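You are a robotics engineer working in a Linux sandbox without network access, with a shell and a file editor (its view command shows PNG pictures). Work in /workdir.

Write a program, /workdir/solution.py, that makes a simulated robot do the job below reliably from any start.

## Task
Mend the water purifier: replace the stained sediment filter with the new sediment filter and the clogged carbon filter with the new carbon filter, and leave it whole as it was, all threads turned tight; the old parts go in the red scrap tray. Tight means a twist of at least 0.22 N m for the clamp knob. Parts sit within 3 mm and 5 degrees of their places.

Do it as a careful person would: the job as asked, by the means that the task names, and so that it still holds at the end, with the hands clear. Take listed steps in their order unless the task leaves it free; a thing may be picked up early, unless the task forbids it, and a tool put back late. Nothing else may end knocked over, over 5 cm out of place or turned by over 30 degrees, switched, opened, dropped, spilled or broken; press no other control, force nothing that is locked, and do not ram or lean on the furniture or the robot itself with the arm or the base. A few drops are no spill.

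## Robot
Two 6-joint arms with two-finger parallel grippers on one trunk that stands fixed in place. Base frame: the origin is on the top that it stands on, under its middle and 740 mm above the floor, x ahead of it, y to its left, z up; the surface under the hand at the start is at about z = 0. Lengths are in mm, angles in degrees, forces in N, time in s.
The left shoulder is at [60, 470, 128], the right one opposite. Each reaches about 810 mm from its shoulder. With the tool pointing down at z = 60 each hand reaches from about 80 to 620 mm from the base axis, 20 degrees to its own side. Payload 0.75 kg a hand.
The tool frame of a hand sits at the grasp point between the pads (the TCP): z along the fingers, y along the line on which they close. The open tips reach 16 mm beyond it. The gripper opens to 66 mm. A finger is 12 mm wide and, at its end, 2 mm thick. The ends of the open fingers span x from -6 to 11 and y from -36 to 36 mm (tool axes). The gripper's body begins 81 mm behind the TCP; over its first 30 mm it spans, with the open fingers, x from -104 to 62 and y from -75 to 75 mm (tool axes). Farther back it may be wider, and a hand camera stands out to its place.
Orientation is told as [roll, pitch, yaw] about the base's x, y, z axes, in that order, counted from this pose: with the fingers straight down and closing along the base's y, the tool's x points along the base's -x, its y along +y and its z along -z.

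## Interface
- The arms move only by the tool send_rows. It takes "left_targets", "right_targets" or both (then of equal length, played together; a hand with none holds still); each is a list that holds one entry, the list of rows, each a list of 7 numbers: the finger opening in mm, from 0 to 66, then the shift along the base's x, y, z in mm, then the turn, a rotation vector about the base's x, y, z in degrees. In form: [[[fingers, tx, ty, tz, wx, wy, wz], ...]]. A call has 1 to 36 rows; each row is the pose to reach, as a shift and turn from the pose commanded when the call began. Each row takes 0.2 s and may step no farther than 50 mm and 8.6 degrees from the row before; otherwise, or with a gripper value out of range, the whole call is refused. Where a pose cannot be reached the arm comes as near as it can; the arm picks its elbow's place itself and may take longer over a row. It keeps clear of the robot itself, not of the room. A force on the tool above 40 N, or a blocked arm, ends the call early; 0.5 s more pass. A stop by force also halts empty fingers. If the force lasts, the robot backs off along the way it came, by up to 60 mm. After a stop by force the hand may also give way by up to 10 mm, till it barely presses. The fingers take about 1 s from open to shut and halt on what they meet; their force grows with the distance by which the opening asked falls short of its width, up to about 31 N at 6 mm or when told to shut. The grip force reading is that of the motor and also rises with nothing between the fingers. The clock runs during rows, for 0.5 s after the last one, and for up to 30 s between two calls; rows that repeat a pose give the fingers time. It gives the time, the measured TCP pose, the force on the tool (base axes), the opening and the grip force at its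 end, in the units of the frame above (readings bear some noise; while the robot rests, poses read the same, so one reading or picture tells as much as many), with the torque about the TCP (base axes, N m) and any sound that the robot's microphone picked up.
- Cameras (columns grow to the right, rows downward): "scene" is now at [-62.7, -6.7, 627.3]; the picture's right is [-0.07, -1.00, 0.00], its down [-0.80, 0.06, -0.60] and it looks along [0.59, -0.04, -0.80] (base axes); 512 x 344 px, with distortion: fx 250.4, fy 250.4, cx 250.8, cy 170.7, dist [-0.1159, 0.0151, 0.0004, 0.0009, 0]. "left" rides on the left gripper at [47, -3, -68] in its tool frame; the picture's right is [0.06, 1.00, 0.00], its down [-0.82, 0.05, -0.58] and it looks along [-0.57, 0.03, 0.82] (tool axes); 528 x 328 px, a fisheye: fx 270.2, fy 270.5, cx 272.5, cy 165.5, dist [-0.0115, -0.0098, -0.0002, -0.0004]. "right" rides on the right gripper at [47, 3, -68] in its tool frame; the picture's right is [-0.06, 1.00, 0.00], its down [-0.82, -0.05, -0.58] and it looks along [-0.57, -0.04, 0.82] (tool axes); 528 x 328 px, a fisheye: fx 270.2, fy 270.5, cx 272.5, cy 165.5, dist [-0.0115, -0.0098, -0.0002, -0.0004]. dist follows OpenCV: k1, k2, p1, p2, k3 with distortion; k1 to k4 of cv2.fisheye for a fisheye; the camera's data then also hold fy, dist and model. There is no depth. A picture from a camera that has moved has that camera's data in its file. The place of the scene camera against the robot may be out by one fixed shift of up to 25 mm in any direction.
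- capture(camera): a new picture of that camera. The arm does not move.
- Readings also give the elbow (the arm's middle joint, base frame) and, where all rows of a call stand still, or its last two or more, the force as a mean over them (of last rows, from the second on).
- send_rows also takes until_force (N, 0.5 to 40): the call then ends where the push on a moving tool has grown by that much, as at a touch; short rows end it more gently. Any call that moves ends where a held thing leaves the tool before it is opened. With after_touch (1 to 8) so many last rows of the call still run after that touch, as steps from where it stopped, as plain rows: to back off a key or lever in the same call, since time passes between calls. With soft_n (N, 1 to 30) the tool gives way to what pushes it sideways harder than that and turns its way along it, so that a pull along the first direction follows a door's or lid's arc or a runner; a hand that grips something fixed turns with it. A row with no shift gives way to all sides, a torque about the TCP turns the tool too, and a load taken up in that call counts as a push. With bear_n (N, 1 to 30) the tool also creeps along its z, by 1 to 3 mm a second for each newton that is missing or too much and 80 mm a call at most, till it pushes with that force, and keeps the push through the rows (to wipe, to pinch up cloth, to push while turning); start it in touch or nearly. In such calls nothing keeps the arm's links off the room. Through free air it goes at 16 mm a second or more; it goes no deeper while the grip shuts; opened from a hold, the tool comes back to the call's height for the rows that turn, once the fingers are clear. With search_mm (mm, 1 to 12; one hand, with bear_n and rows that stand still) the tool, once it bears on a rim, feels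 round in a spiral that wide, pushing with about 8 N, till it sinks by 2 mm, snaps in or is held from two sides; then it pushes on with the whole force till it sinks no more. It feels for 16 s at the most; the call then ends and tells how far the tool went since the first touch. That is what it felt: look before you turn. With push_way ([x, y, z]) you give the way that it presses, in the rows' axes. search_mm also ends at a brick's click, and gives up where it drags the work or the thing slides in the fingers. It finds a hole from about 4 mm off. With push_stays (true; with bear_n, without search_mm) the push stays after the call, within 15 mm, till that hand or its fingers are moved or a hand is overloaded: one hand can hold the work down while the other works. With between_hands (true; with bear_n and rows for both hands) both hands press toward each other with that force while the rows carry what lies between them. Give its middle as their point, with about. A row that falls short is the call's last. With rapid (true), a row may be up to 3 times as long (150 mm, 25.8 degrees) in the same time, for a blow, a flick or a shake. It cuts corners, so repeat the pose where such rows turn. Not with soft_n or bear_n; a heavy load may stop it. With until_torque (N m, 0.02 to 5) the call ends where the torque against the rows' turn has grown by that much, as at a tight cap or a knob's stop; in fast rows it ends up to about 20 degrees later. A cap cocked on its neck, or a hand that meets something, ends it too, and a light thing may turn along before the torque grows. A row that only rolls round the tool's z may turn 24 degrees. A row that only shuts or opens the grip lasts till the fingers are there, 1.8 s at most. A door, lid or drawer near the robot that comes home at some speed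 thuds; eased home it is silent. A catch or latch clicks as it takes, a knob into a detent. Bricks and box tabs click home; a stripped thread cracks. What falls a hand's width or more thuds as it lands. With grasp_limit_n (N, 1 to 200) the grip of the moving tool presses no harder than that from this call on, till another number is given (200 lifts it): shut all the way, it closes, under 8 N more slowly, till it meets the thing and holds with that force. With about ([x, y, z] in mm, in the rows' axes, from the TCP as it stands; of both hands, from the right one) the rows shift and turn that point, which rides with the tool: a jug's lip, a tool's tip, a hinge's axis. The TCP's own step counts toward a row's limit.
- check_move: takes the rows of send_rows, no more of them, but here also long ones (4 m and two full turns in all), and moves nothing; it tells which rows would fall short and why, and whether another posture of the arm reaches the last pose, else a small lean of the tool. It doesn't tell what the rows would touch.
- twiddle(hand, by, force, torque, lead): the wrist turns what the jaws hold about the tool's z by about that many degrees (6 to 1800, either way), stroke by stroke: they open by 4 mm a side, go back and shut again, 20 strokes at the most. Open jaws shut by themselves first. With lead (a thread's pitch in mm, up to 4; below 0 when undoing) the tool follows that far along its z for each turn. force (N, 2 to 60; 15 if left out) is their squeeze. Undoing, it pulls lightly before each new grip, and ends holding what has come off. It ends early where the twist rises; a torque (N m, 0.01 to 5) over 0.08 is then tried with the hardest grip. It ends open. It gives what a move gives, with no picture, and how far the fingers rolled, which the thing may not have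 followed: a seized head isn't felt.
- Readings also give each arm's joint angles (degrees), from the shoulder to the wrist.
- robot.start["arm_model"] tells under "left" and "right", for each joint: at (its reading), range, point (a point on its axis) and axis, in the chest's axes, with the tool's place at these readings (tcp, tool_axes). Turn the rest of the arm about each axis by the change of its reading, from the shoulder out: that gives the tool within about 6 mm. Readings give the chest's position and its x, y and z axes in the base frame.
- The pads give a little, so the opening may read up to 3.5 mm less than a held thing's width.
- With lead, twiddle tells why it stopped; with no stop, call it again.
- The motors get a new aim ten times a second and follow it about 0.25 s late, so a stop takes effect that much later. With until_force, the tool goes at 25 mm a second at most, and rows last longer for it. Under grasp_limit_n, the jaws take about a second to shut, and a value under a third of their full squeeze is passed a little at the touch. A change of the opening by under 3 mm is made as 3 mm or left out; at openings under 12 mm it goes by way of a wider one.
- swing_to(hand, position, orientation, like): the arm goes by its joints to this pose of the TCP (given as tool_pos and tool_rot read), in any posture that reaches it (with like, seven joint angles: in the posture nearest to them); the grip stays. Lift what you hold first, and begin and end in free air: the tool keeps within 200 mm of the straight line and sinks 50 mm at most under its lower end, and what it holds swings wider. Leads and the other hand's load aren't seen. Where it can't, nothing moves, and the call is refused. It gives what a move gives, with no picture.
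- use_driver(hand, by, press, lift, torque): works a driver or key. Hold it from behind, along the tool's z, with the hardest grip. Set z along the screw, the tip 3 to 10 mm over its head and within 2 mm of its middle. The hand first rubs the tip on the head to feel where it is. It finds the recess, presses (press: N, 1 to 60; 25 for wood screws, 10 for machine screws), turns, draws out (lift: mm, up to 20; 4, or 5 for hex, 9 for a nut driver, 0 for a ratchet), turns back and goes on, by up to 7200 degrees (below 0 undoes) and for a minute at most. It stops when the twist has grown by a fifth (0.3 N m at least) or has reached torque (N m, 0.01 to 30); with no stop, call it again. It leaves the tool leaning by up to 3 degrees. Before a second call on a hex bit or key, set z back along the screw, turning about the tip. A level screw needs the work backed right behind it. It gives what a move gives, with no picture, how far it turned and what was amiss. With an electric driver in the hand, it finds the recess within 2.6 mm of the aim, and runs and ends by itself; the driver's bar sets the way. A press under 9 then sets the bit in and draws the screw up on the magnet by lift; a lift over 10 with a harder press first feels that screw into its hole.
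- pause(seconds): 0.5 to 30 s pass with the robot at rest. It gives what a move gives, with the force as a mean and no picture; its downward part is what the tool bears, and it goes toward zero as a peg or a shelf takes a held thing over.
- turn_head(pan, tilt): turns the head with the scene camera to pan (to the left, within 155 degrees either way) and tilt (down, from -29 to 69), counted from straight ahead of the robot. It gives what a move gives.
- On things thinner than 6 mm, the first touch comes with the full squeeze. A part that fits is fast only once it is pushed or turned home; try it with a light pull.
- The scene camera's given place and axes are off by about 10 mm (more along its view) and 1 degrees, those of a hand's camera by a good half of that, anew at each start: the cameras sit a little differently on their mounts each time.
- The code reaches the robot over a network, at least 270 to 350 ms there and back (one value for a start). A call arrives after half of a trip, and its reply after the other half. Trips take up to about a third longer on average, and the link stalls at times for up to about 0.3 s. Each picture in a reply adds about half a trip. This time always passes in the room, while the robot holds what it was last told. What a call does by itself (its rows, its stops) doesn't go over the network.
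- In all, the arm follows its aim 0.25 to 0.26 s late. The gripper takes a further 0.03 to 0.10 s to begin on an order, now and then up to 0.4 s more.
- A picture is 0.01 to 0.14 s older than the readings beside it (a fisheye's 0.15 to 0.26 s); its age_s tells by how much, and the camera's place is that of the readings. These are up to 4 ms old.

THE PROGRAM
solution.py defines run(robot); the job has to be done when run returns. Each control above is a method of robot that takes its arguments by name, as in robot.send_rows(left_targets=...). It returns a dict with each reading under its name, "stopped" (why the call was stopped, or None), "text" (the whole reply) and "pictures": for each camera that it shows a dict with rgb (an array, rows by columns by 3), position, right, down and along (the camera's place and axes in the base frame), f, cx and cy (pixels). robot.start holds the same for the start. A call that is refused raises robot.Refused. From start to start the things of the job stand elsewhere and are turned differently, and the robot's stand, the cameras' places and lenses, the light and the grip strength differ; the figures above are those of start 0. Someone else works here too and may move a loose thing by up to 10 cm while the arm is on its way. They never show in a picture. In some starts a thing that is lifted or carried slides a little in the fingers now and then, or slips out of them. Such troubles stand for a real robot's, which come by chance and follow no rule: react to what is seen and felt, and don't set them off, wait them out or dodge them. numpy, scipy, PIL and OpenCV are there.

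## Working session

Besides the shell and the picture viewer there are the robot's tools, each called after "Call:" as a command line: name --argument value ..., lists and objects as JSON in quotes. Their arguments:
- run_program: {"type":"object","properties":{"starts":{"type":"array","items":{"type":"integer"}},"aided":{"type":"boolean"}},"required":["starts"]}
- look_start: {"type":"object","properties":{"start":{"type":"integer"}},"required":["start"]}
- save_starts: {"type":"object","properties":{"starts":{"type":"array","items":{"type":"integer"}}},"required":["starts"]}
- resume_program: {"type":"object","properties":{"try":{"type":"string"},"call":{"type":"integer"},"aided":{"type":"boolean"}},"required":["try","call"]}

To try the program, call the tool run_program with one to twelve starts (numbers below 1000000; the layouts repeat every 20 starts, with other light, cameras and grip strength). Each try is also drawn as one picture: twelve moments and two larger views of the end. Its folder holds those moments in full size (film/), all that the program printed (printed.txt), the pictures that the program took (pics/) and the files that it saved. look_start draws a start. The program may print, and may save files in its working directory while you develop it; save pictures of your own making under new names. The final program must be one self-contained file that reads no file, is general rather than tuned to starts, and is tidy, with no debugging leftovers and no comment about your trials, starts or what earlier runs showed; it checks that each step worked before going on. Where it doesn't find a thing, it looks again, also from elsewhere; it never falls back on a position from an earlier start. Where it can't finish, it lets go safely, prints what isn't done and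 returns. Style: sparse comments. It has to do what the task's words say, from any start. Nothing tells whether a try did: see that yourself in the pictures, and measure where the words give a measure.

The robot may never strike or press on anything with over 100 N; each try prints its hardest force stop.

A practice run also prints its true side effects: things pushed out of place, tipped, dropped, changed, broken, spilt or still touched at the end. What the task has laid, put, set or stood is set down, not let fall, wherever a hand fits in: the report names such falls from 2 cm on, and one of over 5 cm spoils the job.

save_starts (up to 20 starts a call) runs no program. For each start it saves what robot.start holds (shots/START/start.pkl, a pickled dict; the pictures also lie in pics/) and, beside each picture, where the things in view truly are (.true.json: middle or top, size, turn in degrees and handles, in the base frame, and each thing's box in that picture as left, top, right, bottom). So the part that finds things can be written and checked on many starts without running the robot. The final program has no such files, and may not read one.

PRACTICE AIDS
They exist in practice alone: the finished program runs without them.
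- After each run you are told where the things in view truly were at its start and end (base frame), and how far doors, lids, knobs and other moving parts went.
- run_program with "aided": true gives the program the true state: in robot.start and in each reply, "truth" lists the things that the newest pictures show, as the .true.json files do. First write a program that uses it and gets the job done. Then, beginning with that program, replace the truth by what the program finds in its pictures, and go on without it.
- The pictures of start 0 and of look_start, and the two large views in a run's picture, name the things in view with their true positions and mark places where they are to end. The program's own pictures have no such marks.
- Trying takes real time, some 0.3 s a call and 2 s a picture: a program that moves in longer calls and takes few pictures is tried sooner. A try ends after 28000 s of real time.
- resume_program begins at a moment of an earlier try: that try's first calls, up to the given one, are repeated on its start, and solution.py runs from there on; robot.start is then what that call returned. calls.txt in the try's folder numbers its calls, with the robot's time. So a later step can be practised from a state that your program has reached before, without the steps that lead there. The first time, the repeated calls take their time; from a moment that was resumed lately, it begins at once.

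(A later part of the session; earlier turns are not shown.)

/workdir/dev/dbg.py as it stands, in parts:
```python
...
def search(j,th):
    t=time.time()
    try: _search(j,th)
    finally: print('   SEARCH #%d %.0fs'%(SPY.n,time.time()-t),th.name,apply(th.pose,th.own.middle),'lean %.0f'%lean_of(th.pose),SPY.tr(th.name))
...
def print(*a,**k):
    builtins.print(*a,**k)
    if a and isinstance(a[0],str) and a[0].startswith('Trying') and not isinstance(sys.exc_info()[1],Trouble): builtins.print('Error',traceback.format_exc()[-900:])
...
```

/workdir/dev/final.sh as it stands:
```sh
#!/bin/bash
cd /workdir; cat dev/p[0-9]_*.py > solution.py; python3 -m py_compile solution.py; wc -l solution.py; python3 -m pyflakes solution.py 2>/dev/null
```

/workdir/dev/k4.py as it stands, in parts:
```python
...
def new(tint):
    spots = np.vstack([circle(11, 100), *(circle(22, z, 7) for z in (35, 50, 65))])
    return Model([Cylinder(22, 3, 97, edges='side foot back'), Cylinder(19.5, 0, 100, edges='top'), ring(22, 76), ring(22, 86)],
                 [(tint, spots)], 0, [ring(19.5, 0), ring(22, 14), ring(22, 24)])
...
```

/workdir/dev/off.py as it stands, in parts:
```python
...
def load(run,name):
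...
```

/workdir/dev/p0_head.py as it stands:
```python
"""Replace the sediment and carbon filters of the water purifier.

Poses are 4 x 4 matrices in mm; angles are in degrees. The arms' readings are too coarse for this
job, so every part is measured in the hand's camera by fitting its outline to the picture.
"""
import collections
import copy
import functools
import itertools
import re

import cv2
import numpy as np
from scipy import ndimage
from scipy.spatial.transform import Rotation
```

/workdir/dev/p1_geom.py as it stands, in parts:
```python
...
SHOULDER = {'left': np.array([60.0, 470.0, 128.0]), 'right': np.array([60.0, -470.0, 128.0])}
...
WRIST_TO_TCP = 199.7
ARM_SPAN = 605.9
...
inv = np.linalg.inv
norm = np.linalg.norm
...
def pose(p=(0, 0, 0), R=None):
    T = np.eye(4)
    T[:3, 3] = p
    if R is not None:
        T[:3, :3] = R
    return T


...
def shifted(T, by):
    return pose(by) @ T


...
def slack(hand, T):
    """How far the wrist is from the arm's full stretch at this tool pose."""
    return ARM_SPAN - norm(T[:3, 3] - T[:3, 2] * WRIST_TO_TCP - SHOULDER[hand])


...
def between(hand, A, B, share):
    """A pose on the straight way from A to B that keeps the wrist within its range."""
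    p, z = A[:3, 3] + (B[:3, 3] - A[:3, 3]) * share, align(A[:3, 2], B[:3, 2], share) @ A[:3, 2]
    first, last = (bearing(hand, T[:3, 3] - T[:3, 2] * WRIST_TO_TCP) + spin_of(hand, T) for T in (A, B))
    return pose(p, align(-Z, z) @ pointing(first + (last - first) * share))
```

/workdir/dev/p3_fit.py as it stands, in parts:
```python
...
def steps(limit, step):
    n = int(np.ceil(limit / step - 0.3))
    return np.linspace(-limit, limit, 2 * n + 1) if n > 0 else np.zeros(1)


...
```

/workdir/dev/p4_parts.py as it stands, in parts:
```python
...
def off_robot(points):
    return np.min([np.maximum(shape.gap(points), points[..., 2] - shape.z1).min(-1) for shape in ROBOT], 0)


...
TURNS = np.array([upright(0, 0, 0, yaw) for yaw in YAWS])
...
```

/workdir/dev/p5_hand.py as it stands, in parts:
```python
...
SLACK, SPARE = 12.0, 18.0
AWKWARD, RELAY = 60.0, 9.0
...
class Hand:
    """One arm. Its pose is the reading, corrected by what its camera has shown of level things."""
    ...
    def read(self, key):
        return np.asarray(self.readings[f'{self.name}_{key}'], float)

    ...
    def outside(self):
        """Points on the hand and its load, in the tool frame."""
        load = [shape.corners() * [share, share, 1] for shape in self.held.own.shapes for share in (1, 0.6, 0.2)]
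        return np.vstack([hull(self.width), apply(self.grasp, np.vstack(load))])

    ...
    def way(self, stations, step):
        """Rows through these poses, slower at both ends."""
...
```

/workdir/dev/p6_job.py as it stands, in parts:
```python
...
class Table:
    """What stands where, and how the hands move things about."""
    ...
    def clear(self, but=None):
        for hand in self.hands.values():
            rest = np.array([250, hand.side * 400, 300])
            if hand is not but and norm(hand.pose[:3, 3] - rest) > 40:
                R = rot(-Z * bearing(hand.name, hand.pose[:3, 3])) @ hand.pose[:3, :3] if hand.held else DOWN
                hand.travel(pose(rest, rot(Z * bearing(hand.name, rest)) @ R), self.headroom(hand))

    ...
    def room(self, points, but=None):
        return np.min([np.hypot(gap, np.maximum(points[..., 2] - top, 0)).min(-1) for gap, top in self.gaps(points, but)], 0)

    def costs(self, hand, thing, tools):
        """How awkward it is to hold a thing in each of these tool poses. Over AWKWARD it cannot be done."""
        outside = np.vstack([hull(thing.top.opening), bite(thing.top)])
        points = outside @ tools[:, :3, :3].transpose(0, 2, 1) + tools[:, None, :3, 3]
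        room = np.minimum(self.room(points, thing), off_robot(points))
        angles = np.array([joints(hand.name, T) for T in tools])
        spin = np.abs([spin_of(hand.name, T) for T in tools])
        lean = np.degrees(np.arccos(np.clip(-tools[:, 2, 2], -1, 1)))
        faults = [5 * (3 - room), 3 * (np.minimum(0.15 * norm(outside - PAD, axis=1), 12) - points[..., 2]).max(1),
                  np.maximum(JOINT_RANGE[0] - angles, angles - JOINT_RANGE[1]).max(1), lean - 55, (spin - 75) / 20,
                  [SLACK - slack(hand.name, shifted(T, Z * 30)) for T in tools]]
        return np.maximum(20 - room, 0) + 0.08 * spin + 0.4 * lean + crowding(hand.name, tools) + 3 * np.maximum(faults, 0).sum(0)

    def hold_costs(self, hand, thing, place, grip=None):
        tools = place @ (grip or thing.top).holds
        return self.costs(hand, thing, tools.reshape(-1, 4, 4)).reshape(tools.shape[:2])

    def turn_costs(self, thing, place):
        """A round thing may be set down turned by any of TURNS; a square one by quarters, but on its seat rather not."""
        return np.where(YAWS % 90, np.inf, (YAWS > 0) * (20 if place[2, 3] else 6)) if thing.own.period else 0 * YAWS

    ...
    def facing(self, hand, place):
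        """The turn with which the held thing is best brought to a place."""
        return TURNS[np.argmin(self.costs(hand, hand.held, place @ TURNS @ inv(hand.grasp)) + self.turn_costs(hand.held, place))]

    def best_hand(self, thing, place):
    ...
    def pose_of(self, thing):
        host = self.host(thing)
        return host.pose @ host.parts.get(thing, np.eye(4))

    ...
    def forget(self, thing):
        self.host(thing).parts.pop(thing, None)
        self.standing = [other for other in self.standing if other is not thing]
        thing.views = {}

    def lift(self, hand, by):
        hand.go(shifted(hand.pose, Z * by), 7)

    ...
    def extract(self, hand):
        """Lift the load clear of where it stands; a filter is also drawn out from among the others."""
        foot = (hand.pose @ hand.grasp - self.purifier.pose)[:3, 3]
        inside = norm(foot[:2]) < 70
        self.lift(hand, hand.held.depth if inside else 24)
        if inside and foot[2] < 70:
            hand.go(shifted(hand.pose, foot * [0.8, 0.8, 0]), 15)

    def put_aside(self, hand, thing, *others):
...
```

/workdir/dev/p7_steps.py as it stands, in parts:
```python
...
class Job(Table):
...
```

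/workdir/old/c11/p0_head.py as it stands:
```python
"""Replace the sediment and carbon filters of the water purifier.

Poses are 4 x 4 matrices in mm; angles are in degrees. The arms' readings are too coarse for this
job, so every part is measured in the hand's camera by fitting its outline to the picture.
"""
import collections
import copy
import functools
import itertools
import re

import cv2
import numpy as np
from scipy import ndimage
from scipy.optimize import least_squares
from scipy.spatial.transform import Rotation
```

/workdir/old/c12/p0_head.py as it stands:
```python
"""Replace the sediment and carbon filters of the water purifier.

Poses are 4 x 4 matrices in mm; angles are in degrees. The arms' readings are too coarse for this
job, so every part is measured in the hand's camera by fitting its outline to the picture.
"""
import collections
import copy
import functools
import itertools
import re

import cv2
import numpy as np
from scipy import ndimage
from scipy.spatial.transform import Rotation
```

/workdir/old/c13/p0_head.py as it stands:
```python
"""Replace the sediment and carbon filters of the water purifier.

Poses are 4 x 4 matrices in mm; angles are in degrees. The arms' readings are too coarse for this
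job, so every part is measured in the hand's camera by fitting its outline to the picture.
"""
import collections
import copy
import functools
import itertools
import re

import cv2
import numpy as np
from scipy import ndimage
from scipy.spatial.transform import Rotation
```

```bash
cd /workdir && cat dev/p1_geom.py; cat dev/k12.py; cat dev/off.py
```

```text
# ---------------------------------------------------------------- geometry

X, Y, Z = np.eye(3)
DOWN, FLIP = np.diag([-1.0, 1, -1]), np.diag([1.0, -1, -1, 1])
SHOULDER = {'left': np.array([60.0, 470.0, 128.0]), 'right': np.array([60.0, -470.0, 128.0])}
OTHER = {'left': 'right', 'right': 'left'}
WRIST_TO_TCP = 199.7
ARM_SPAN = 605.9
JOINT_RANGE = np.array([-150, -95, 8, -110, 22, -165]), np.array([150, 64, 172, 110, 120, 165])
WORK_AREA = np.array([-30.0, -540]), np.array([570.0, 540])
inv = np.linalg.inv
norm = np.linalg.norm


def rot(vector):
    return cv2.Rodrigues(np.radians(np.asarray(vector, float)))[0]


def rotvec(R):
    return np.degrees(Rotation.from_matrix(R).as_rotvec())


def pose(p=(0, 0, 0), R=None):
    T = np.eye(4)
    T[:3, 3] = p
    if R is not None:
        T[:3, :3] = R
    return T


def upright(x, y, z=0.0, yaw=0.0):
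    return pose((x, y, z), rot(Z * yaw))


def shifted(T, by):
    return pose(by) @ T


def apply(T, points):
    return np.asarray(points, float) @ T[:3, :3].T + T[:3, 3]


def turned(R, centre):
    return pose(centre, R) @ pose(-centre)


def unit(v):
    return v / (norm(v, axis=-1, keepdims=True) + 1e-12)


def wrap(angle, period=360.0):
    return (angle + period / 2) % period - period / 2


def heading(v):
    return np.degrees(np.arctan2(v[1], v[0]))


def yaw_of(T):
    return heading(T[:3, 0])


def lean_of(T):
    return np.degrees(np.arccos(np.clip(T[2, 2], -1, 1)))


def align(a, b, share=1.0):
    """The smallest rotation that takes direction a to direction b, or a share of it."""
    axis = np.cross(a, b)
    return rot(unit(axis) * share * np.degrees(np.arctan2(norm(axis), np.dot(a, b))))


def in_work_area(points):
    return ((points[..., :2] > WORK_AREA[0]) & (points[..., :2] < WORK_AREA[1])).all(-1)


def bearing(hand, p):
    return heading(np.asarray(p)[:2] - SHOULDER[hand][:2])


def pointing(yaw, tilt=0.0):
    """Fingers down, their tips swung forward by tilt along the heading yaw."""
    return rot(Z * yaw) @ rot(-Y * tilt) @ DOWN


def slack(hand, T):
    """How far the wrist is from the arm's full stretch at this tool pose."""
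    return ARM_SPAN - norm(T[:3, 3] - T[:3, 2] * WRIST_TO_TCP - SHOULDER[hand])


def overreach(hand, tools, margin):
    """The level shifts by which these tool poses lie beyond the arm's span less a margin."""
    wrists = tools[:, :3, 3] - tools[:, :3, 2] * WRIST_TO_TCP - SHOULDER[hand]
    span = np.sqrt(np.maximum((ARM_SPAN - margin) ** 2 - wrists[:, 2:] ** 2, 0))
    return unit(wrists[:, :2]) * np.maximum(norm(wrists[:, :2], axis=1, keepdims=True) - span, 0)


def joints(hand, T):
    """The six joint angles of a tool pose, elbow up."""
    wrist = T[:3, 3] - T[:3, 2] * WRIST_TO_TCP - SHOULDER[hand]
    upper, crank = np.hypot(59.6, 300), np.degrees(np.arctan2(59.6, 300))
    bend = np.arccos(np.clip((wrist @ wrist - upper ** 2 - 300 ** 2) / (600 * upper), -1, 1))
    raised = np.arctan2(norm(wrist[:2]), wrist[2]) - np.arctan2(300 * np.sin(bend), upper + 300 * np.cos(bend))
    forearm = rot(Z * heading(wrist)) @ rot(Y * np.degrees(raised + bend))
    return np.array([heading(wrist), np.degrees(raised) - crank, np.degrees(bend) + crank,
                     *Rotation.from_matrix(forearm.T @ T[:3, :3]).as_euler('ZYZ', degrees=True)])


def in_reach(hand, T, margin):
    return slack(hand, T) > margin and joints(hand, T)[4] < JOINT_RANGE[1][4]


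def tool_at(hand, q):
    upper = rot(Z * q[0]) @ rot(Y * q[1])
    forearm = upper @ rot(Y * q[2])
    R = forearm @ rot(Z * q[3]) @ rot(Y * q[4]) @ rot(Z * q[5])
    return pose(SHOULDER[hand] + upper @ [59.6, 0, 300] + forearm[:, 2] * 300 + R[:, 2] * WRIST_TO_TCP, R)


def spin_of(hand, T):
    """The tool's turn about the vertical, counted from the arm's own plane."""
    flat = align(T[:3, 2], -Z) @ T[:3, :3]
    return wrap(heading(-flat[:, 0]) - bearing(hand, T[:3, 3] - T[:3, 2] * WRIST_TO_TCP))


def between(hand, A, B, share):
    """A pose on the straight way from A to B that keeps the wrist within its range."""
    p, z = A[:3, 3] + (B[:3, 3] - A[:3, 3]) * share, align(A[:3, 2], B[:3, 2], share) @ A[:3, 2]
    first, last = (bearing(hand, T[:3, 3] - T[:3, 2] * WRIST_TO_TCP) + spin_of(hand, T) for T in (A, B))
    return pose(p, align(-Z, z) @ pointing(first + (last - first) * share))


# random carries: least room of the planned path in the program's own world
import sys
src=sys.argv[1]
import glob,pickle,io,time,re
for f in sorted(glob.glob(src+'/p[0-9]_*.py')): exec(open(f).read())
np.set_printoptions(precision=0,suppress=True,linewidth=200)
def loadn(f):
    class U(pickle.Unpickler):
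        def persistent_load(s,i): return None if isinstance(i,tuple) or i=='robot' else {} if i=='readings' else globals()[i[6:]]
    return U(open(f,'rb')).load()
rng=np.random.default_rng(int(sys.argv[2])); res=[]
CK=sorted(glob.glob('/workdir/runs/103_*/ck_s[1-9]_*.pkl')+glob.glob('/workdir/runs/085_*/ck_s[1-9]_*.pkl'))
Hand.pose=property(lambda h:h._p); Hand.width=property(lambda h:h.held.top.width)
def go(h,target,step=25,shake=False,via=()): h._path=h.way([*via,target],step)
Hand.go=go
while len(res)<int(sys.argv[3]):
    f=CK[rng.integers(len(CK))]; job=loadn(f); h=job.hands[('left','right')[rng.integers(2)]]
    cand=[t for t in job.standing if t in job.seats]; th=cand[rng.integers(len(cand))]; job.forget(th); h.held=th
    ends=[]
    for _ in range(200):
        P=upright(rng.uniform(20,430),rng.uniform(-380,380),0,rng.uniform(0,360))
        pts=apply(P,th.own.corners)*[1,1,0]
        if min(job.room(np.vstack([pts,P[:3,3]])),off_robot(np.vstack([pts,P[:3,3]])))<(12 if not ends else 40) or norm(P[:2,3]-SHOULDER[h.name][:2])>640 or norm(P[:2,3])<th.own.radius+40: continue
        if not ends:
            if norm(P[:2,3]-SHOULDER[h.name][:2])<200: continue
            H=min((holding(Z*th.contact,bearing(h.name,P[:3,3])-yaw_of(P),t) for t in range(0,41,8)),key=lambda H:(slack(h.name,shifted(P@H,Z*30))<12)*100+180-lean_of(H))
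            h.grasp=inv(H)
        else: P=upright(*P[:2,3],0,bearing(h.name,P[:3,3])-bearing(h.name,ends[0][:3,3])+yaw_of(ends[0]@h.grasp))
        T=P@inv(h.grasp)
        if slack(h.name,shifted(T,Z*30))<12 or job.room(apply(T,hull(th.top.opening)))<8 or off_robot(apply(T,hull(th.top.opening)))<8 or norm(np.linspace(SHOULDER[h.name],T[:3,3]-200*T[:3,2],24)[:,:2],axis=1).min()<70: continue
        ends.append(T)
        if len(ends)==2: break
    if len(ends)<2 or norm((ends[0]-ends[1])[:3,3])<200: continue
    if job.room(apply(shifted(ends[0],Z*20),h.outside))<8: continue
    h._p=shifted(ends[0],Z*20); t=time.time(); job.carry(h,shifted(ends[1],Z*30)); t=time.time()-t
    path=[h._p]+h._path; dense=np.array([between(h.name,a,b,s) for a,b in zip(path,path[1:]) for s in (0,.5)])
    pts=h.outside@dense[:,:3,:3].transpose(0,2,1)+dense[:,None,:3,3]
    r=(job.room(pts).min(),off_robot(pts).min(),min(slack(h.name,T) for T in dense),len(path),dense[:,2,3].max(),dense[:,0,3].max()-max(ends[0][0,3],ends[1][0,3]),t); res.append(r)
    if r[0]<7 or r[1]<6: print(f[19:],h.name,th.name,ends[0][:2,3],ends[1][:2,3],np.array(r))
R=np.array(res); print('room<7',(R[:,0]<7).sum(),'robot<6',(R[:,1]<6).sum(),'slack<9',(R[:,2]<9).sum(),'rows %.1f top %.0f fwd %.1f time %.2f max %.2f'%(*R[:,3:].mean(0),R[:,6].max()))
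# offline: load a checkpoint.  exec this, then job=load(run,name)
import glob,pickle,io,sys,time
for f in sorted(glob.glob('/workdir/dev/p[0-9]_*.py')): exec(open(f).read())
np.set_printoptions(precision=1,suppress=True,linewidth=200)
def unpic(d,T,c):
    p=Picture(d); p.pose=T; p.clear=np.unpackbits(c)[:p.clear.size].reshape(p.clear.shape)>0; return p
def load(run,name):
    f=sorted(glob.glob(f'/workdir/runs/{run}/ck_{name}_*.pkl'))[0]; n=int(f.split('_')[-1][:-4])
    L=pickle.load(open(f'/workdir/runs/{run}/log.pkl','rb')); R={}
    import re; n0=re.search(r'CALL0=(\d+)',open(f'/workdir/runs/{run}/solution.py').read()); n0=int(n0[1]) if n0 else 0
    for _,_,o in L[:n-n0]: R.update(o)
    class U(pickle.Unpickler):
        def persistent_load(s,i): return unpic(*i[1:]) if isinstance(i,tuple) else None if i=='robot' else R if i=='readings' else globals()[i[6:]]
    return U(open(f,'rb')).load()
```

```bash
cd /workdir && cat > dev/k13.py <<'EOF'
# dry run of the filter carries on saved layouts, with an ideal hand
import sys
src=sys.argv[1]
import glob,pickle,io,time,re
for f in sorted(glob.glob(src+'/p[0-9]_*.py')): exec(open(f).read())
np.set_printoptions(precision=0,suppress=True,linewidth=200)
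def loadn(f):
    class U(pickle.Unpickler):
        def persistent_load(s,i): return None if isinstance(i,tuple) or i=='robot' else {} if i=='readings' else globals()[i[6:]]
    return U(open(f,'rb')).load()
def renew(job):
    class R:
        start={}
    H=Hand; globals()['Hand']=lambda *a:None; new=Job(R); globals()['Hand']=H
    for a,b in zip([job.cover,job.head,job.knob,*job.old.values(),*job.new.values()],[new.cover,new.head,new.knob,*new.old.values(),*new.new.values()]):
        for k in 'own contact depth leans top fallen'.split(): setattr(a,k,getattr(b,k))
    for th in (job.purifier,job.scrap,job.spares,*job.seats): th.missed=getattr(th,'missed',[])
Hand.pose=property(lambda h:h._p); Hand.width=property(lambda h:h.held.top.width)
LOG=[]
def go(h,target,step=25,shake=False,via=()):
    if len(via)>5:
        path=[h._p]+h.way([*via,target],step); dense=np.array([between(h.name,a,b,s) for a,b in zip(path,path[1:]) for s in (0,.5)])
        pts=h.outside@dense[:,:3,:3].transpose(0,2,1)+dense[:,None,:3,3]
        LOG.append('%s:%s r%.0f m%.0f s%.0f z%.0f%s'%(h.name[0],h.held.name[:3]+h.held.name.split()[1][:3] if ' ' in h.held.name else h.held.name,J.room(pts).min(),off_robot(pts).min(),min(slack(h.name,T) for T in dense),dense[:,2,3].max(),'!!' if J.room(pts).min()<7 or min(slack(h.name,T) for T in dense)<0 else ''))
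    h._p=target
Hand.go=go
Hand.inspect=lambda *a:True
Hand.look=lambda *a:True
Table.sight=lambda *a:None
def close_in(j,h,th,grip,hold): h.grip=grip; h._p=j.pose_of(th)@hold
Table.close_in=close_in
def seize(j,h,th,hold): th.pose=j.pose_of(th); h.held,h.grasp=th,inv(hold); j.forget(th)
Table.seize=seize
def bear(j,h,seat,*a,**k): h._p=shifted(h._p,Z*(seat[2,3]-(h._p@h.grasp)[2,3])); return 0
Table.bear=bear
def release(h): h.held=h.grip=None
Hand.release=release
Job.line_up=lambda j,h,at,height: setattr(h,'_p',at(Z*height))
Table.sink=lambda *a:True
seen={}
for f in sorted(glob.glob('/workdir/runs/*/ck_s4_*.pkl')):
    m=re.search(r'(\d+)_start(\d+)',f)
    if int(m[1])>=int(sys.argv[2]): seen.setdefault(int(m[2])%20,[]).append(f)
for lay in sorted(seen):
  for f in seen[lay][-int(sys.argv[3]):]:
    try: J=loadn(f); renew(J)
    except Exception as e: print(lay,f,'load',e); continue
    LOG.clear()
    try:
        for what,step,done in list(J.steps())[5:9]: step()
    except Exception as e: LOG.append('ERR %r'%e)
    print(lay,f[14:26],J.purifier.pose[:2,3],' | '.join(LOG),flush=True)
EOF
(timeout 500 python3 dev/k13.py /workdir/dev 60 1 > /tmp/k13_new.txt 2>&1 &) ; timeout 500 python3 dev/k13.py /workdir/old/c12 60 1 > /tmp/k13_old.txt 2>&1; sleep 20; cat /tmp/k13_new.txt; echo; cat /tmp/k13_old.txt
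```

```text
0 103_start140 [265. -92.] r:stased r18 m45 s16 z155 | r:stased r12 m93 s195 z150 | l:newsed r15 m104 s66 z151 | r:clocar r17 m38 s150 z161 | r:clocar r11 m82 s281 z150 | l:newcar r15 m134 s150 z124 | r:newcar r20 m64 s18 z150
1 103_start141 [244. -13.] r:stased r20 m51 s78 z149 | r:stased r12 m110 s194 z150 | l:newsed r15 m36 s86 z150 | r:clocar r20 m111 s147 z149 | r:clocar r11 m110 s259 z150 | l:newcar r15 m48 s176 z124 | r:newcar r20 m21 s18 z276
2 103_start142 [246. -79.] r:stased r19 m40 s151 z149 | r:stased r12 m45 s249 z150 | l:newsed r15 m171 s41 z124 | r:newsed r20 m48 s18 z150 | r:clocar r20 m47 s189 z149 | r:clocar r11 m45 s308 z150 | l:newcar r15 m204 s40 z124 | r:newcar r19 m185 s19 z237
3 103_start143 [350.  25.] l:stased r20 m21 s55 z149 | r:stased r20 m44 s146 z146 | r:stased r12 m177 s137 z150 | l:newsed r15 m138 s110 z151 | r:clocar r17 m93 s34 z160 | r:clocar r11 m172 s217 z150 | l:newcar r15 m131 s83 z150
4 096_start304 [280.  76.] l:stased r20 m44 s180 z149 | r:stased r20 m27 s19 z146 | r:stased r12 m58 s238 z150 | l:newsed r15 m83 s194 z150 | r:clocar r20 m63 s61 z149 | r:clocar r12 m58 s304 z150 | l:newcar r15 m81 s65 z150
5 103_start145 [371.  16.] l:stased r20 m42 s51 z149 | r:stased r20 m63 s142 z146 | r:stased r12 m207 s110 z150 | l:newsed r15 m143 s104 z151 | r:clocar r18 m107 s37 z149 | r:clocar r12 m207 s175 z150 | l:newcar r15 m45 s37 z124 | r:newcar r21 m63 s43 z150
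6 079_start106 [269.  -6.] l:stased r20 m44 s137 z149 | r:stased r20 m23 s19 z236 | r:stased r12 m127 s179 z150 | l:newsed r15 m154 s131 z150 | r:clocar r17 m45 s95 z166 | r:clocar r11 m127 s246 z150 | l:newcar r15 m56 s55 z150
7 081_start107 [274. -44.] r:stased r20 m85 s97 z149 | r:stased r12 m135 s178 z150 | l:newsed r15 m60 s54 z150 | r:clocar r20 m136 s161 z149 | r:clocar r12 m135 s232 z150 | l:newcar r15 m52 s156 z124 | r:newcar r20 m29 s21 z237
8 103_start148 [209.  13.] r:stased r20 m17 s74 z149 | r:stased r12 m270 s51 z150 | l:newsed r15 m18 s20 z237 | r:newsed r20 m17 s43 z237 | r:clocar r20 m106 s134 z149 | r:clocar r11 m270 s123 z150 | l:newcar r4 m15 s-7 z237!!

0 103_start140 [265. -92.] r:stased r15 m97 s7 z275 | r:stased r12 m93 s195 z150 | l:newsed r15 m86 s67 z150 | r:clocar r20 m64 s115 z236 | r:clocar r11 m82 s281 z150 | l:newcar r15 m134 s150 z124 | r:newcar r20 m64 s18 z150
1 103_start141 [244. -13.] r:stased r20 m51 s78 z149 | r:stased r12 m110 s194 z150 | l:newsed r15 m36 s86 z150 | r:clocar r20 m111 s147 z149 | r:clocar r11 m110 s259 z150 | l:newcar r15 m48 s176 z124 | r:newcar r20 m26 s8 z237
2 103_start142 [246. -79.] r:stased r19 m40 s151 z149 | r:stased r12 m45 s249 z150 | l:newsed r15 m171 s41 z124 | r:newsed r20 m48 s17 z150 | r:clocar r20 m47 s189 z149 | r:clocar r11 m45 s308 z150 | l:newcar r15 m204 s40 z124 | r:newcar r20 m185 s7 z237
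3 103_start143 [350.  25.] l:stased r20 m21 s55 z149 | r:stased r20 m44 s146 z146 | r:stased r12 m177 s137 z150 | l:newsed r15 m180 s108 z215 | r:clocar r20 m82 s34 z226 | r:clocar r11 m172 s217 z150 | l:newcar r15 m131 s83 z150
4 096_start304 [280.  76.] l:stased r20 m44 s180 z149 | r:stased r20 m27 s19 z146 | r:stased r12 m58 s238 z150 | l:newsed r15 m76 s195 z150 | r:clocar r20 m63 s61 z149 | r:clocar r12 m58 s304 z150 | l:newcar r15 m81 s65 z150
5 103_start145 [371.  16.] l:stased r20 m42 s51 z149 | r:stased r20 m63 s142 z146 | r:stased r12 m207 s110 z150 | l:newsed r15 m168 s104 z215 | r:clocar r20 m121 s37 z159 | r:clocar r12 m207 s175 z150 | l:newcar r15 m45 s37 z124 | r:newcar r21 m63 s43 z150
6 079_start106 [269.  -6.] l:stased r20 m44 s137 z149 | r:stased r20 m27 s12 z237 | r:stased r12 m127 s179 z150 | l:newsed r15 m153 s130 z150 | r:clocar r19 m55 s95 z233 | r:clocar r11 m127 s246 z150 | l:newcar r15 m59 s55 z150
7 081_start107 [274. -44.] r:stased r20 m85 s97 z149 | r:stased r12 m135 s178 z150 | l:newsed r15 m44 s55 z150 | r:clocar r20 m136 s161 z149 | r:clocar r12 m135 s232 z150 | l:newcar r15 m52 s156 z124 | r:newcar r20 m29 s21 z237
8 103_start148 [209.  13.] r:stased r20 m17 s74 z149 | r:stased r12 m270 s51 z150 | l:newsed r15 m18 s20 z237 | r:newsed r20 m19 s76 z150 | r:clocar r20 m106 s134 z149 | r:clocar r11 m270 s123 z150 | l:newcar r5 m82 s-9 z237!!
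9 081_start109 [283.   3.] l:stased r20 m43 s140 z149 | r:stased r19 m24 s28 z236 | r:stased r11 m200 s125 z150 | l:newsed r15 m121 s133 z150 | r:clocar r18 m74 s91 z160 | r:clocar r12 m200 s177 z150 | l:newcar r15 m70 s52 z150
10 103_start150 [229. -10.] r:stased r1 m142 s-22 z237!! | r:stased r12 m162 s150 z150 | l:newsed r15 m88 s114 z150 | r:clocar r20 m25 s13 z237 | r:clocar r12 m162 s213 z150 | l:newcar r15 m50 s116 z150
11 085_start111 [283. -50.] r:stased r19 m27 s47 z149 | r:stased r12 m161 s133 z150 | l:newsed r15 m80 s89 z150 | r:clocar r20 m107 s164 z149 | r:clocar r11 m151 s227 z150 | l:newcar r15 m55 s176 z124 | r:newcar r24 m32 s17 z237
12 103_start152 [215. -21.] r:stased r19 m11 s46 z237 | r:stased r12 m170 s141 z150 | l:newsed r15 m10 s121 z150 | r:clocar r20 m36 s163 z149 | r:clocar r11 m170 s211 z150 | l:newcar r15 m43 s-2 z275!!
13 081_start113 [223.  29.] l:stased r20 m40 s176 z149 | r:stased r18 m12 s6 z276 | r:stased r12 m142 s186 z150 | l:newsed r15 m125 s178 z150 | r:clocar r19 m20 s33 z236 | r:clocar r11 m151 s225 z150 | l:newcar r15 m22 s110 z150
```

```bash
cd /workdir && pkill -f k13.py; mkdir -p old/c14 && cp dev/p[0-9]_*.py old/c14/ && python3 - <<'EOF'
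import re
def sub(f,a,b):
    s=open(f).read(); assert s.count(a)==1,(f,a,s.count(a)); open(f,'w').write(s.replace(a,b))
sub('dev/p1_geom.py',"    return ARM_SPAN - norm(T[:3, 3] - T[:3, 2] * WRIST_TO_TCP - SHOULDER[hand])\n","    return ARM_SPAN - norm(T[..., :3, 3] - T[..., :3, 2] * WRIST_TO_TCP - SHOULDER[hand], axis=-1)\n")
f='dev/p6_job.py'
sub(f,'''    def costs(self, hand, thing, tools):
        """How awkward it is to hold a thing in each of these tool poses. Over AWKWARD it cannot be done."""
''','''    def sideways(self, place):
        """The shift that draws a filter out from among the others; none for any other place."""
        foot = (place - self.purifier.pose)[:3, 3]
        return foot * [0.8, 0.8, 0] * (norm(foot[:2]) < 70 and foot[2] < 70)

    def costs(self, hand, thing, tools, out=0):
        """How awkward it is to hold a thing in each of these tool poses and take it out. Over AWKWARD it cannot be done."""
''')
sub(f,"                  [SLACK - slack(hand.name, shifted(T, Z * 30)) for T in tools]]\n","                  SLACK - np.min([slack(hand.name, shifted(tools, Z * 30 + by)) for by in (0, out)], 0)]\n")
sub(f,"tools.reshape(-1, 4, 4)).reshape(tools.shape[:2])","tools.reshape(-1, 4, 4), self.sideways(place)).reshape(tools.shape[:2])")
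sub(f,"        return TURNS[np.argmin(self.costs(hand, hand.held, place @ TURNS @ inv(hand.grasp)) + self.turn_costs(hand.held, place))]\n",
"        costs = self.costs(hand, hand.held, place @ TURNS @ inv(hand.grasp), self.sideways(place))\n        return TURNS[np.argmin(costs + self.turn_costs(hand.held, place))]\n")
sub(f,'''        """Lift the load clear of where it stands; a filter is also drawn out from among the others."""
        foot = (hand.pose @ hand.grasp - self.purifier.pose)[:3, 3]
        inside = norm(foot[:2]) < 70
        self.lift(hand, hand.held.depth if inside else 24)
        if inside and foot[2] < 70:
            hand.go(shifted(hand.pose, foot * [0.8, 0.8, 0]), 15)
''','''        """Take the load clear of where it stands."""
        place = hand.pose @ hand.grasp
        self.lift(hand, hand.held.depth if norm((place - self.purifier.pose)[:2, 3]) < 70 else 24)
        if self.sideways(place).any():
            hand.go(shifted(hand.pose, self.sideways(place)), 15)
''')
s=open('dev/k13.py').read()
s=s.replace("for lay in sorted(seen):","for lay in [int(a) for a in sys.argv[4].split(',')]:")
open('dev/k13.py','w').write(s)
EOF
export OMP_NUM_THREADS=1 OPENBLAS_NUM_THREADS=1
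(timeout 560 python3 dev/k13.py /workdir/dev 60 1 8,12,14,16,18,0,2,4,6 > /tmp/k13_a.txt 2>&1 &) ; timeout 560 python3 dev/k13.py /workdir/dev 60 1 10,13,15,17,19,1,3,5,7,9,11 > /tmp/k13_b.txt 2>&1; cat /tmp/k13_a.txt /tmp/k13_b.txt
```

```text
8 103_start148 [209.  13.] r:stased r20 m17 s74 z149 | r:stased r12 m270 s51 z150 | l:newsed r15 m18 s20 z237 | r:newsed r20 m17 s43 z237 | r:clocar r20 m106 s134 z149 | r:clocar r11 m270 s123 z150 | l:newcar r15 m12 s14 z276 | r:newcar r20 m36 s136 z150
12 103_start152 [215. -21.] r:stased r19 m11 s46 z237 | r:stased r12 m170 s141 z150 | l:newsed r15 m10 s121 z150 | r:clocar r20 m36 s163 z149 | r:clocar r11 m170 s211 z150 | l:newcar r15 m87 s181 z124 | r:newcar r20 m35 s11 z237
14 081_start114 [299.  14.] r:stased r20 m68 s13 z149 | r:stased r12 m105 s200 z150 | l:newsed r15 m89 s127 z150 | r:clocar r20 m106 s109 z149 | r:clocar r11 m105 s264 z150 | l:newcar r15 m27 s22 z137 | r:newcar r20 m50 s111 z150
16 081_start116 [341.  70.] l:stased r20 m60 s159 z149 | r:stased r20 m34 s34 z146 | r:stased r12 m85 s215 z150 | l:newsed r15 m143 s160 z150 | r:clocar r20 m83 s48 z149 | r:clocar r11 m80 s291 z150 | l:newcar r15 m129 s66 z150
18 081_start118 [335.   9.] r:stased r20 m101 s14 z149 | r:stased r12 m101 s209 z150 | l:newsed r15 m121 s117 z150 | r:clocar r20 m110 s98 z149 | r:clocar r12 m106 s261 z150 | l:newcar r15 m52 s157 z124 | r:newcar r20 m29 s27 z150
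0 103_start140 [265. -92.] r:stased r18 m45 s16 z155 | r:stased r12 m93 s195 z150 | l:newsed r15 m104 s66 z151 | r:clocar r17 m38 s150 z161 | r:clocar r11 m82 s281 z150 | l:newcar r15 m134 s150 z124 | r:newcar r20 m64 s18 z150
2 103_start142 [246. -79.] r:stased r19 m40 s151 z149 | r:stased r12 m45 s249 z150 | l:newsed r15 m171 s41 z124 | r:newsed r20 m48 s18 z150 | r:clocar r20 m47 s189 z149 | r:clocar r11 m45 s308 z150 | l:newcar r15 m204 s40 z124 | r:newcar r19 m185 s19 z237
4 096_start304 [280.  76.] l:stased r20 m44 s180 z149 | r:stased r20 m27 s19 z146 | r:stased r12 m58 s238 z150 | l:newsed r15 m83 s194 z150 | r:clocar r20 m63 s61 z149 | r:clocar r12 m58 s304 z150 | l:newcar r15 m81 s65 z150
6 079_start106 [269.  -6.] l:stased r20 m44 s137 z149 | r:stased r20 m23 s19 z236 | r:stased r12 m127 s179 z150 | l:newsed r15 m154 s131 z150 | r:clocar r17 m45 s95 z166 | r:clocar r11 m127 s246 z150 | l:newcar r15 m56 s55 z150
10 103_start150 [229. -10.] l:stased r20 m74 s108 z149 | r:stased r16 m57 s18 z237 | r:stased r12 m142 s205 z150 | l:newsed r15 m112 s114 z150 | r:clocar r20 m25 s18 z276 | r:clocar r12 m162 s213 z150 | l:newcar r15 m50 s116 z150
13 081_start113 [223.  29.] l:stased r20 m38 s176 z149 | r:stased r18 m-3 s18 z276 | r:stased r12 m142 s186 z150 | l:newsed r15 m125 s178 z150 | r:clocar r19 m20 s22 z237 | r:clocar r11 m151 s225 z150 | l:newcar r15 m22 s110 z150
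15 085_start115 [342.  29.] l:stased r20 m63 s135 z149 | r:stased r20 m37 s25 z146 | r:stased r12 m137 s176 z150 | l:newsed r15 m179 s128 z150 | r:clocar r20 m112 s57 z149 | r:clocar r12 m137 s234 z150 | l:newcar r15 m129 s49 z150
17 081_start117 [311. -73.] r:stased r20 m56 s48 z149 | r:stased r12 m145 s150 z150 | l:newsed r15 m92 s68 z150 | r:clocar r20 m128 s168 z149 | r:clocar r11 m134 s240 z150 | l:newcar r15 m26 s39 z137 | r:newcar r20 m44 s146 z150
19 085_start119 [329. -38.] r:stased r20 m72 s21 z149 | r:stased r11 m123 s175 z150 | l:newsed r15 m119 s88 z150 | r:clocar r20 m112 s135 z149 | r:clocar r12 m112 s251 z150 | l:newcar r15 m30 s31 z124 | r:newcar r20 m47 s136 z150
1 103_start141 [244. -13.] r:stased r20 m51 s78 z149 | r:stased r12 m110 s194 z150 | l:newsed r15 m36 s86 z150 | r:clocar r20 m111 s147 z149 | r:clocar r11 m110 s259 z150 | l:newcar r15 m48 s176 z124 | r:newcar r20 m21 s18 z276
3 103_start143 [350.  25.] l:stased r20 m21 s55 z149 | r:stased r20 m44 s146 z146 | r:stased r12 m177 s137 z150 | l:newsed r15 m138 s110 z151 | r:clocar r17 m93 s34 z160 | r:clocar r11 m172 s217 z150 | l:newcar r15 m131 s83 z150
5 103_start145 [371.  16.] l:stased r20 m42 s51 z149 | r:stased r20 m63 s142 z146 | r:stased r12 m207 s110 z150 | l:newsed r15 m143 s104 z151 | r:clocar r18 m107 s37 z149 | r:clocar r12 m207 s175 z150 | l:newcar r15 m45 s37 z124 | r:newcar r21 m63 s43 z150
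7 081_start107 [274. -44.] r:stased r20 m85 s97 z149 | r:stased r12 m135 s178 z150 | l:newsed r15 m60 s54 z150 | r:clocar r20 m136 s161 z149 | r:clocar r12 m135 s232 z150 | l:newcar r15 m52 s156 z124 | r:newcar r20 m29 s21 z237
9 081_start109 [283.   3.] l:stased r20 m43 s140 z149 | r:stased r19 m24 s28 z236 | r:stased r11 m200 s125 z150 | l:newsed r15 m130 s133 z150 | r:clocar r17 m68 s91 z149 | r:clocar r12 m200 s177 z150 | l:newcar r15 m70 s52 z150
11 085_start111 [283. -50.] r:stased r19 m27 s47 z149 | r:stased r12 m161 s133 z150 | l:newsed r15 m80 s89 z150 | r:clocar r20 m107 s164 z149 | r:clocar r11 m151 s227 z150 | l:newcar r15 m55 s176 z124 | r:newcar r24 m32 s17 z237
```

```bash
cd /workdir && export OMP_NUM_THREADS=1 OPENBLAS_NUM_THREADS=1 && sed -e 's/^    h._p=target$/    if len(via)>5 and off_robot(pts).min()<13:\n        for T,P in list(zip(dense,pts))[::2]:\n            i=np.argmin(off_robot(P[:,None])); print(T[:3,3],"lean %.0f spin %.0f"%(180-lean_of(T),spin_of(h.name,T)),"m%.0f"%off_robot(P),h.outside[i],P[i],"room %.0f slack %.0f crowd %.0f"%(J.room(P),slack(h.name,T),crowding(h.name,T[None])[0]))\n    h._p=target/' -e 's/\[5:9\]/[5:6]/' dev/k13.py > dev/k14.py && python3 dev/k14.py /workdir/dev 60 1 13; grep -n "mast\|Cylinder(32" -r dev/*.md 2>/dev/null | head
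```

```text
[100. 111. 115.] lean 8 spin -12 m29 [ 62.  75. -81.] [  9.  60. 187.] room 40 slack 21 crowd 0
[100. 105. 130.] lean 8 spin -12 m23 [ 62.  75. -81.] [  9.  54. 202.] room 44 slack 21 crowd 0
[ 99.  99. 145.] lean 8 spin -12 m17 [ 62.  75. -81.] [  8.  49. 217.] room 48 slack 21 crowd 0
[ 99.  93. 161.] lean 8 spin -12 m11 [ 62.  75. -81.] [  8.  43. 233.] room 52 slack 21 crowd 0
[ 99.  87. 177.] lean 8 spin -12 m5 [ 62.  75. -81.] [  8.  37. 249.] room 48 slack 20 crowd 0
[104.  80. 193.] lean 8 spin -11 m-0 [ 62.  75. -81.] [ 12.  29. 265.] room 39 slack 20 crowd 0
[112.  71. 209.] lean 8 spin -11 m-3 [ 62.  75. -81.] [ 20.  21. 280.] room 28 slack 20 crowd 0
[120.  61. 225.] lean 8 spin -10 m-1 [ 62.  75. -81.] [ 28.  12. 297.] room 21 slack 19 crowd 0
[134.  53. 237.] lean 8 spin -9 m9 [ 62.  75. -81.] [ 41.   5. 309.] room 21 slack 18 crowd 0
[157.  49. 237.] lean 8 spin -8 m31 [ 62.  75. -81.] [ 63.   5. 309.] room 20 slack 18 crowd 0
[171.  32. 243.] lean 8 spin -8 m45 [ 62.  75. -81.] [ 76. -10. 315.] room 26 slack 27 crowd 0
[180.  18. 263.] lean 8 spin -8 m55 [ 62.  75. -81.] [ 84. -23. 334.] room 21 slack 26 crowd 0
[200.  12. 276.] lean 8 spin -7 m74 [ 62.  75. -81.] [103. -25. 348.] room 21 slack 18 crowd 0
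[227.   3. 276.] lean 8 spin -7 m99 [ 62.  75. -81.] [128. -29. 348.] room 20 slack 18 crowd 0
[251.  -8. 271.] lean 8 spin -6 m123 [ 62.  75. -81.] [150. -36. 343.] room 28 slack 23 crowd 0
[260. -23. 248.] lean 8 spin -6 m135 [ 62.  75. -81.] [159. -48. 320.] room 31 slack 44 crowd 0
[272. -45. 237.] lean 8 spin -6 m151 [ 62.  75. -81.] [170. -66. 309.] room 24 slack 62 crowd 0
[282. -65. 220.] lean 8 spin -5 m166 [ 62.  75. -81.] [179. -84. 292.] room 28 slack 83 crowd 0
[289. -81. 197.] lean 8 spin -5 m178 [ 62.  75. -81.] [186. -97. 269.] room 42 slack 104 crowd 0
[295. -98. 175.] lean 8 spin -5 m189 [ 62.  75. -81.] [ 192. -111.  247.] room 58 slack 125 crowd 0
[ 300. -113.  153.] lean 8 spin -4 m180 [ 62.  75. -81.] [ 197. -124.  225.] room 68 slack 145 crowd 0
[ 305. -129.  132.] lean 8 spin -4 m189 [ 62.  75. -81.] [ 201. -138.  204.] room 45 slack 164 crowd 0
[ 310. -147.  126.] lean 8 spin -3 m202 [ 62.  75. -81.] [ 206. -153.  198.] room 25 slack 177 crowd 0
[ 313. -163.  141.] lean 8 spin -3 m212 [ 62.  75. -81.] [ 209. -167.  213.] room 22 slack 179 crowd 0
[ 317. -185.  141.] lean 8 spin -2 m227 [ 62.  75. -81.] [ 212. -186.  213.] room 20 slack 192 crowd 0
[ 319. -206.  141.] lean 8 spin -1 m224 [ 66.   0. -60.] [ 267. -258.  192.] room 20 slack 203 crowd 0
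[ 320. -226.  141.] lean 8 spin 0 m211 [ 66.   0. -60.] [ 266. -276.  192.] room 20 slack 215 crowd 0
[ 319. -244.  141.] lean 8 spin 1 m198 [ 66.   0. -60.] [ 264. -294.  192.] room 20 slack 226 crowd 0
[ 317. -262.  141.] lean 8 spin 2 m185 [ 66.  20. -60.] [ 248. -295.  192.] room 20 slack 236 crowd 0
[ 312. -277.  142.] lean 8 spin 3 m171 [ 66.  20. -60.] [ 243. -309.  192.] room 21 slack 247 crowd 0
[ 303. -290.  146.] lean 8 spin 3 m156 [ 66.  20. -60.] [ 233. -321.  196.] room 25 slack 257 crowd 0
13 081_start113 [223.  29.] l:stased r20 m38 s176 z149 | r:stased r18 m-3 s18 z276 | r:stased r12 m142 s186 z150
```

```bash
cd /workdir && dev/final.sh && mkdir -p old/c15 && cp dev/p[0-9]_*.py old/c15/ && cp solution.py old/final_106.py && cat dev/p0_head.py
```

```text
1956 solution.py
```

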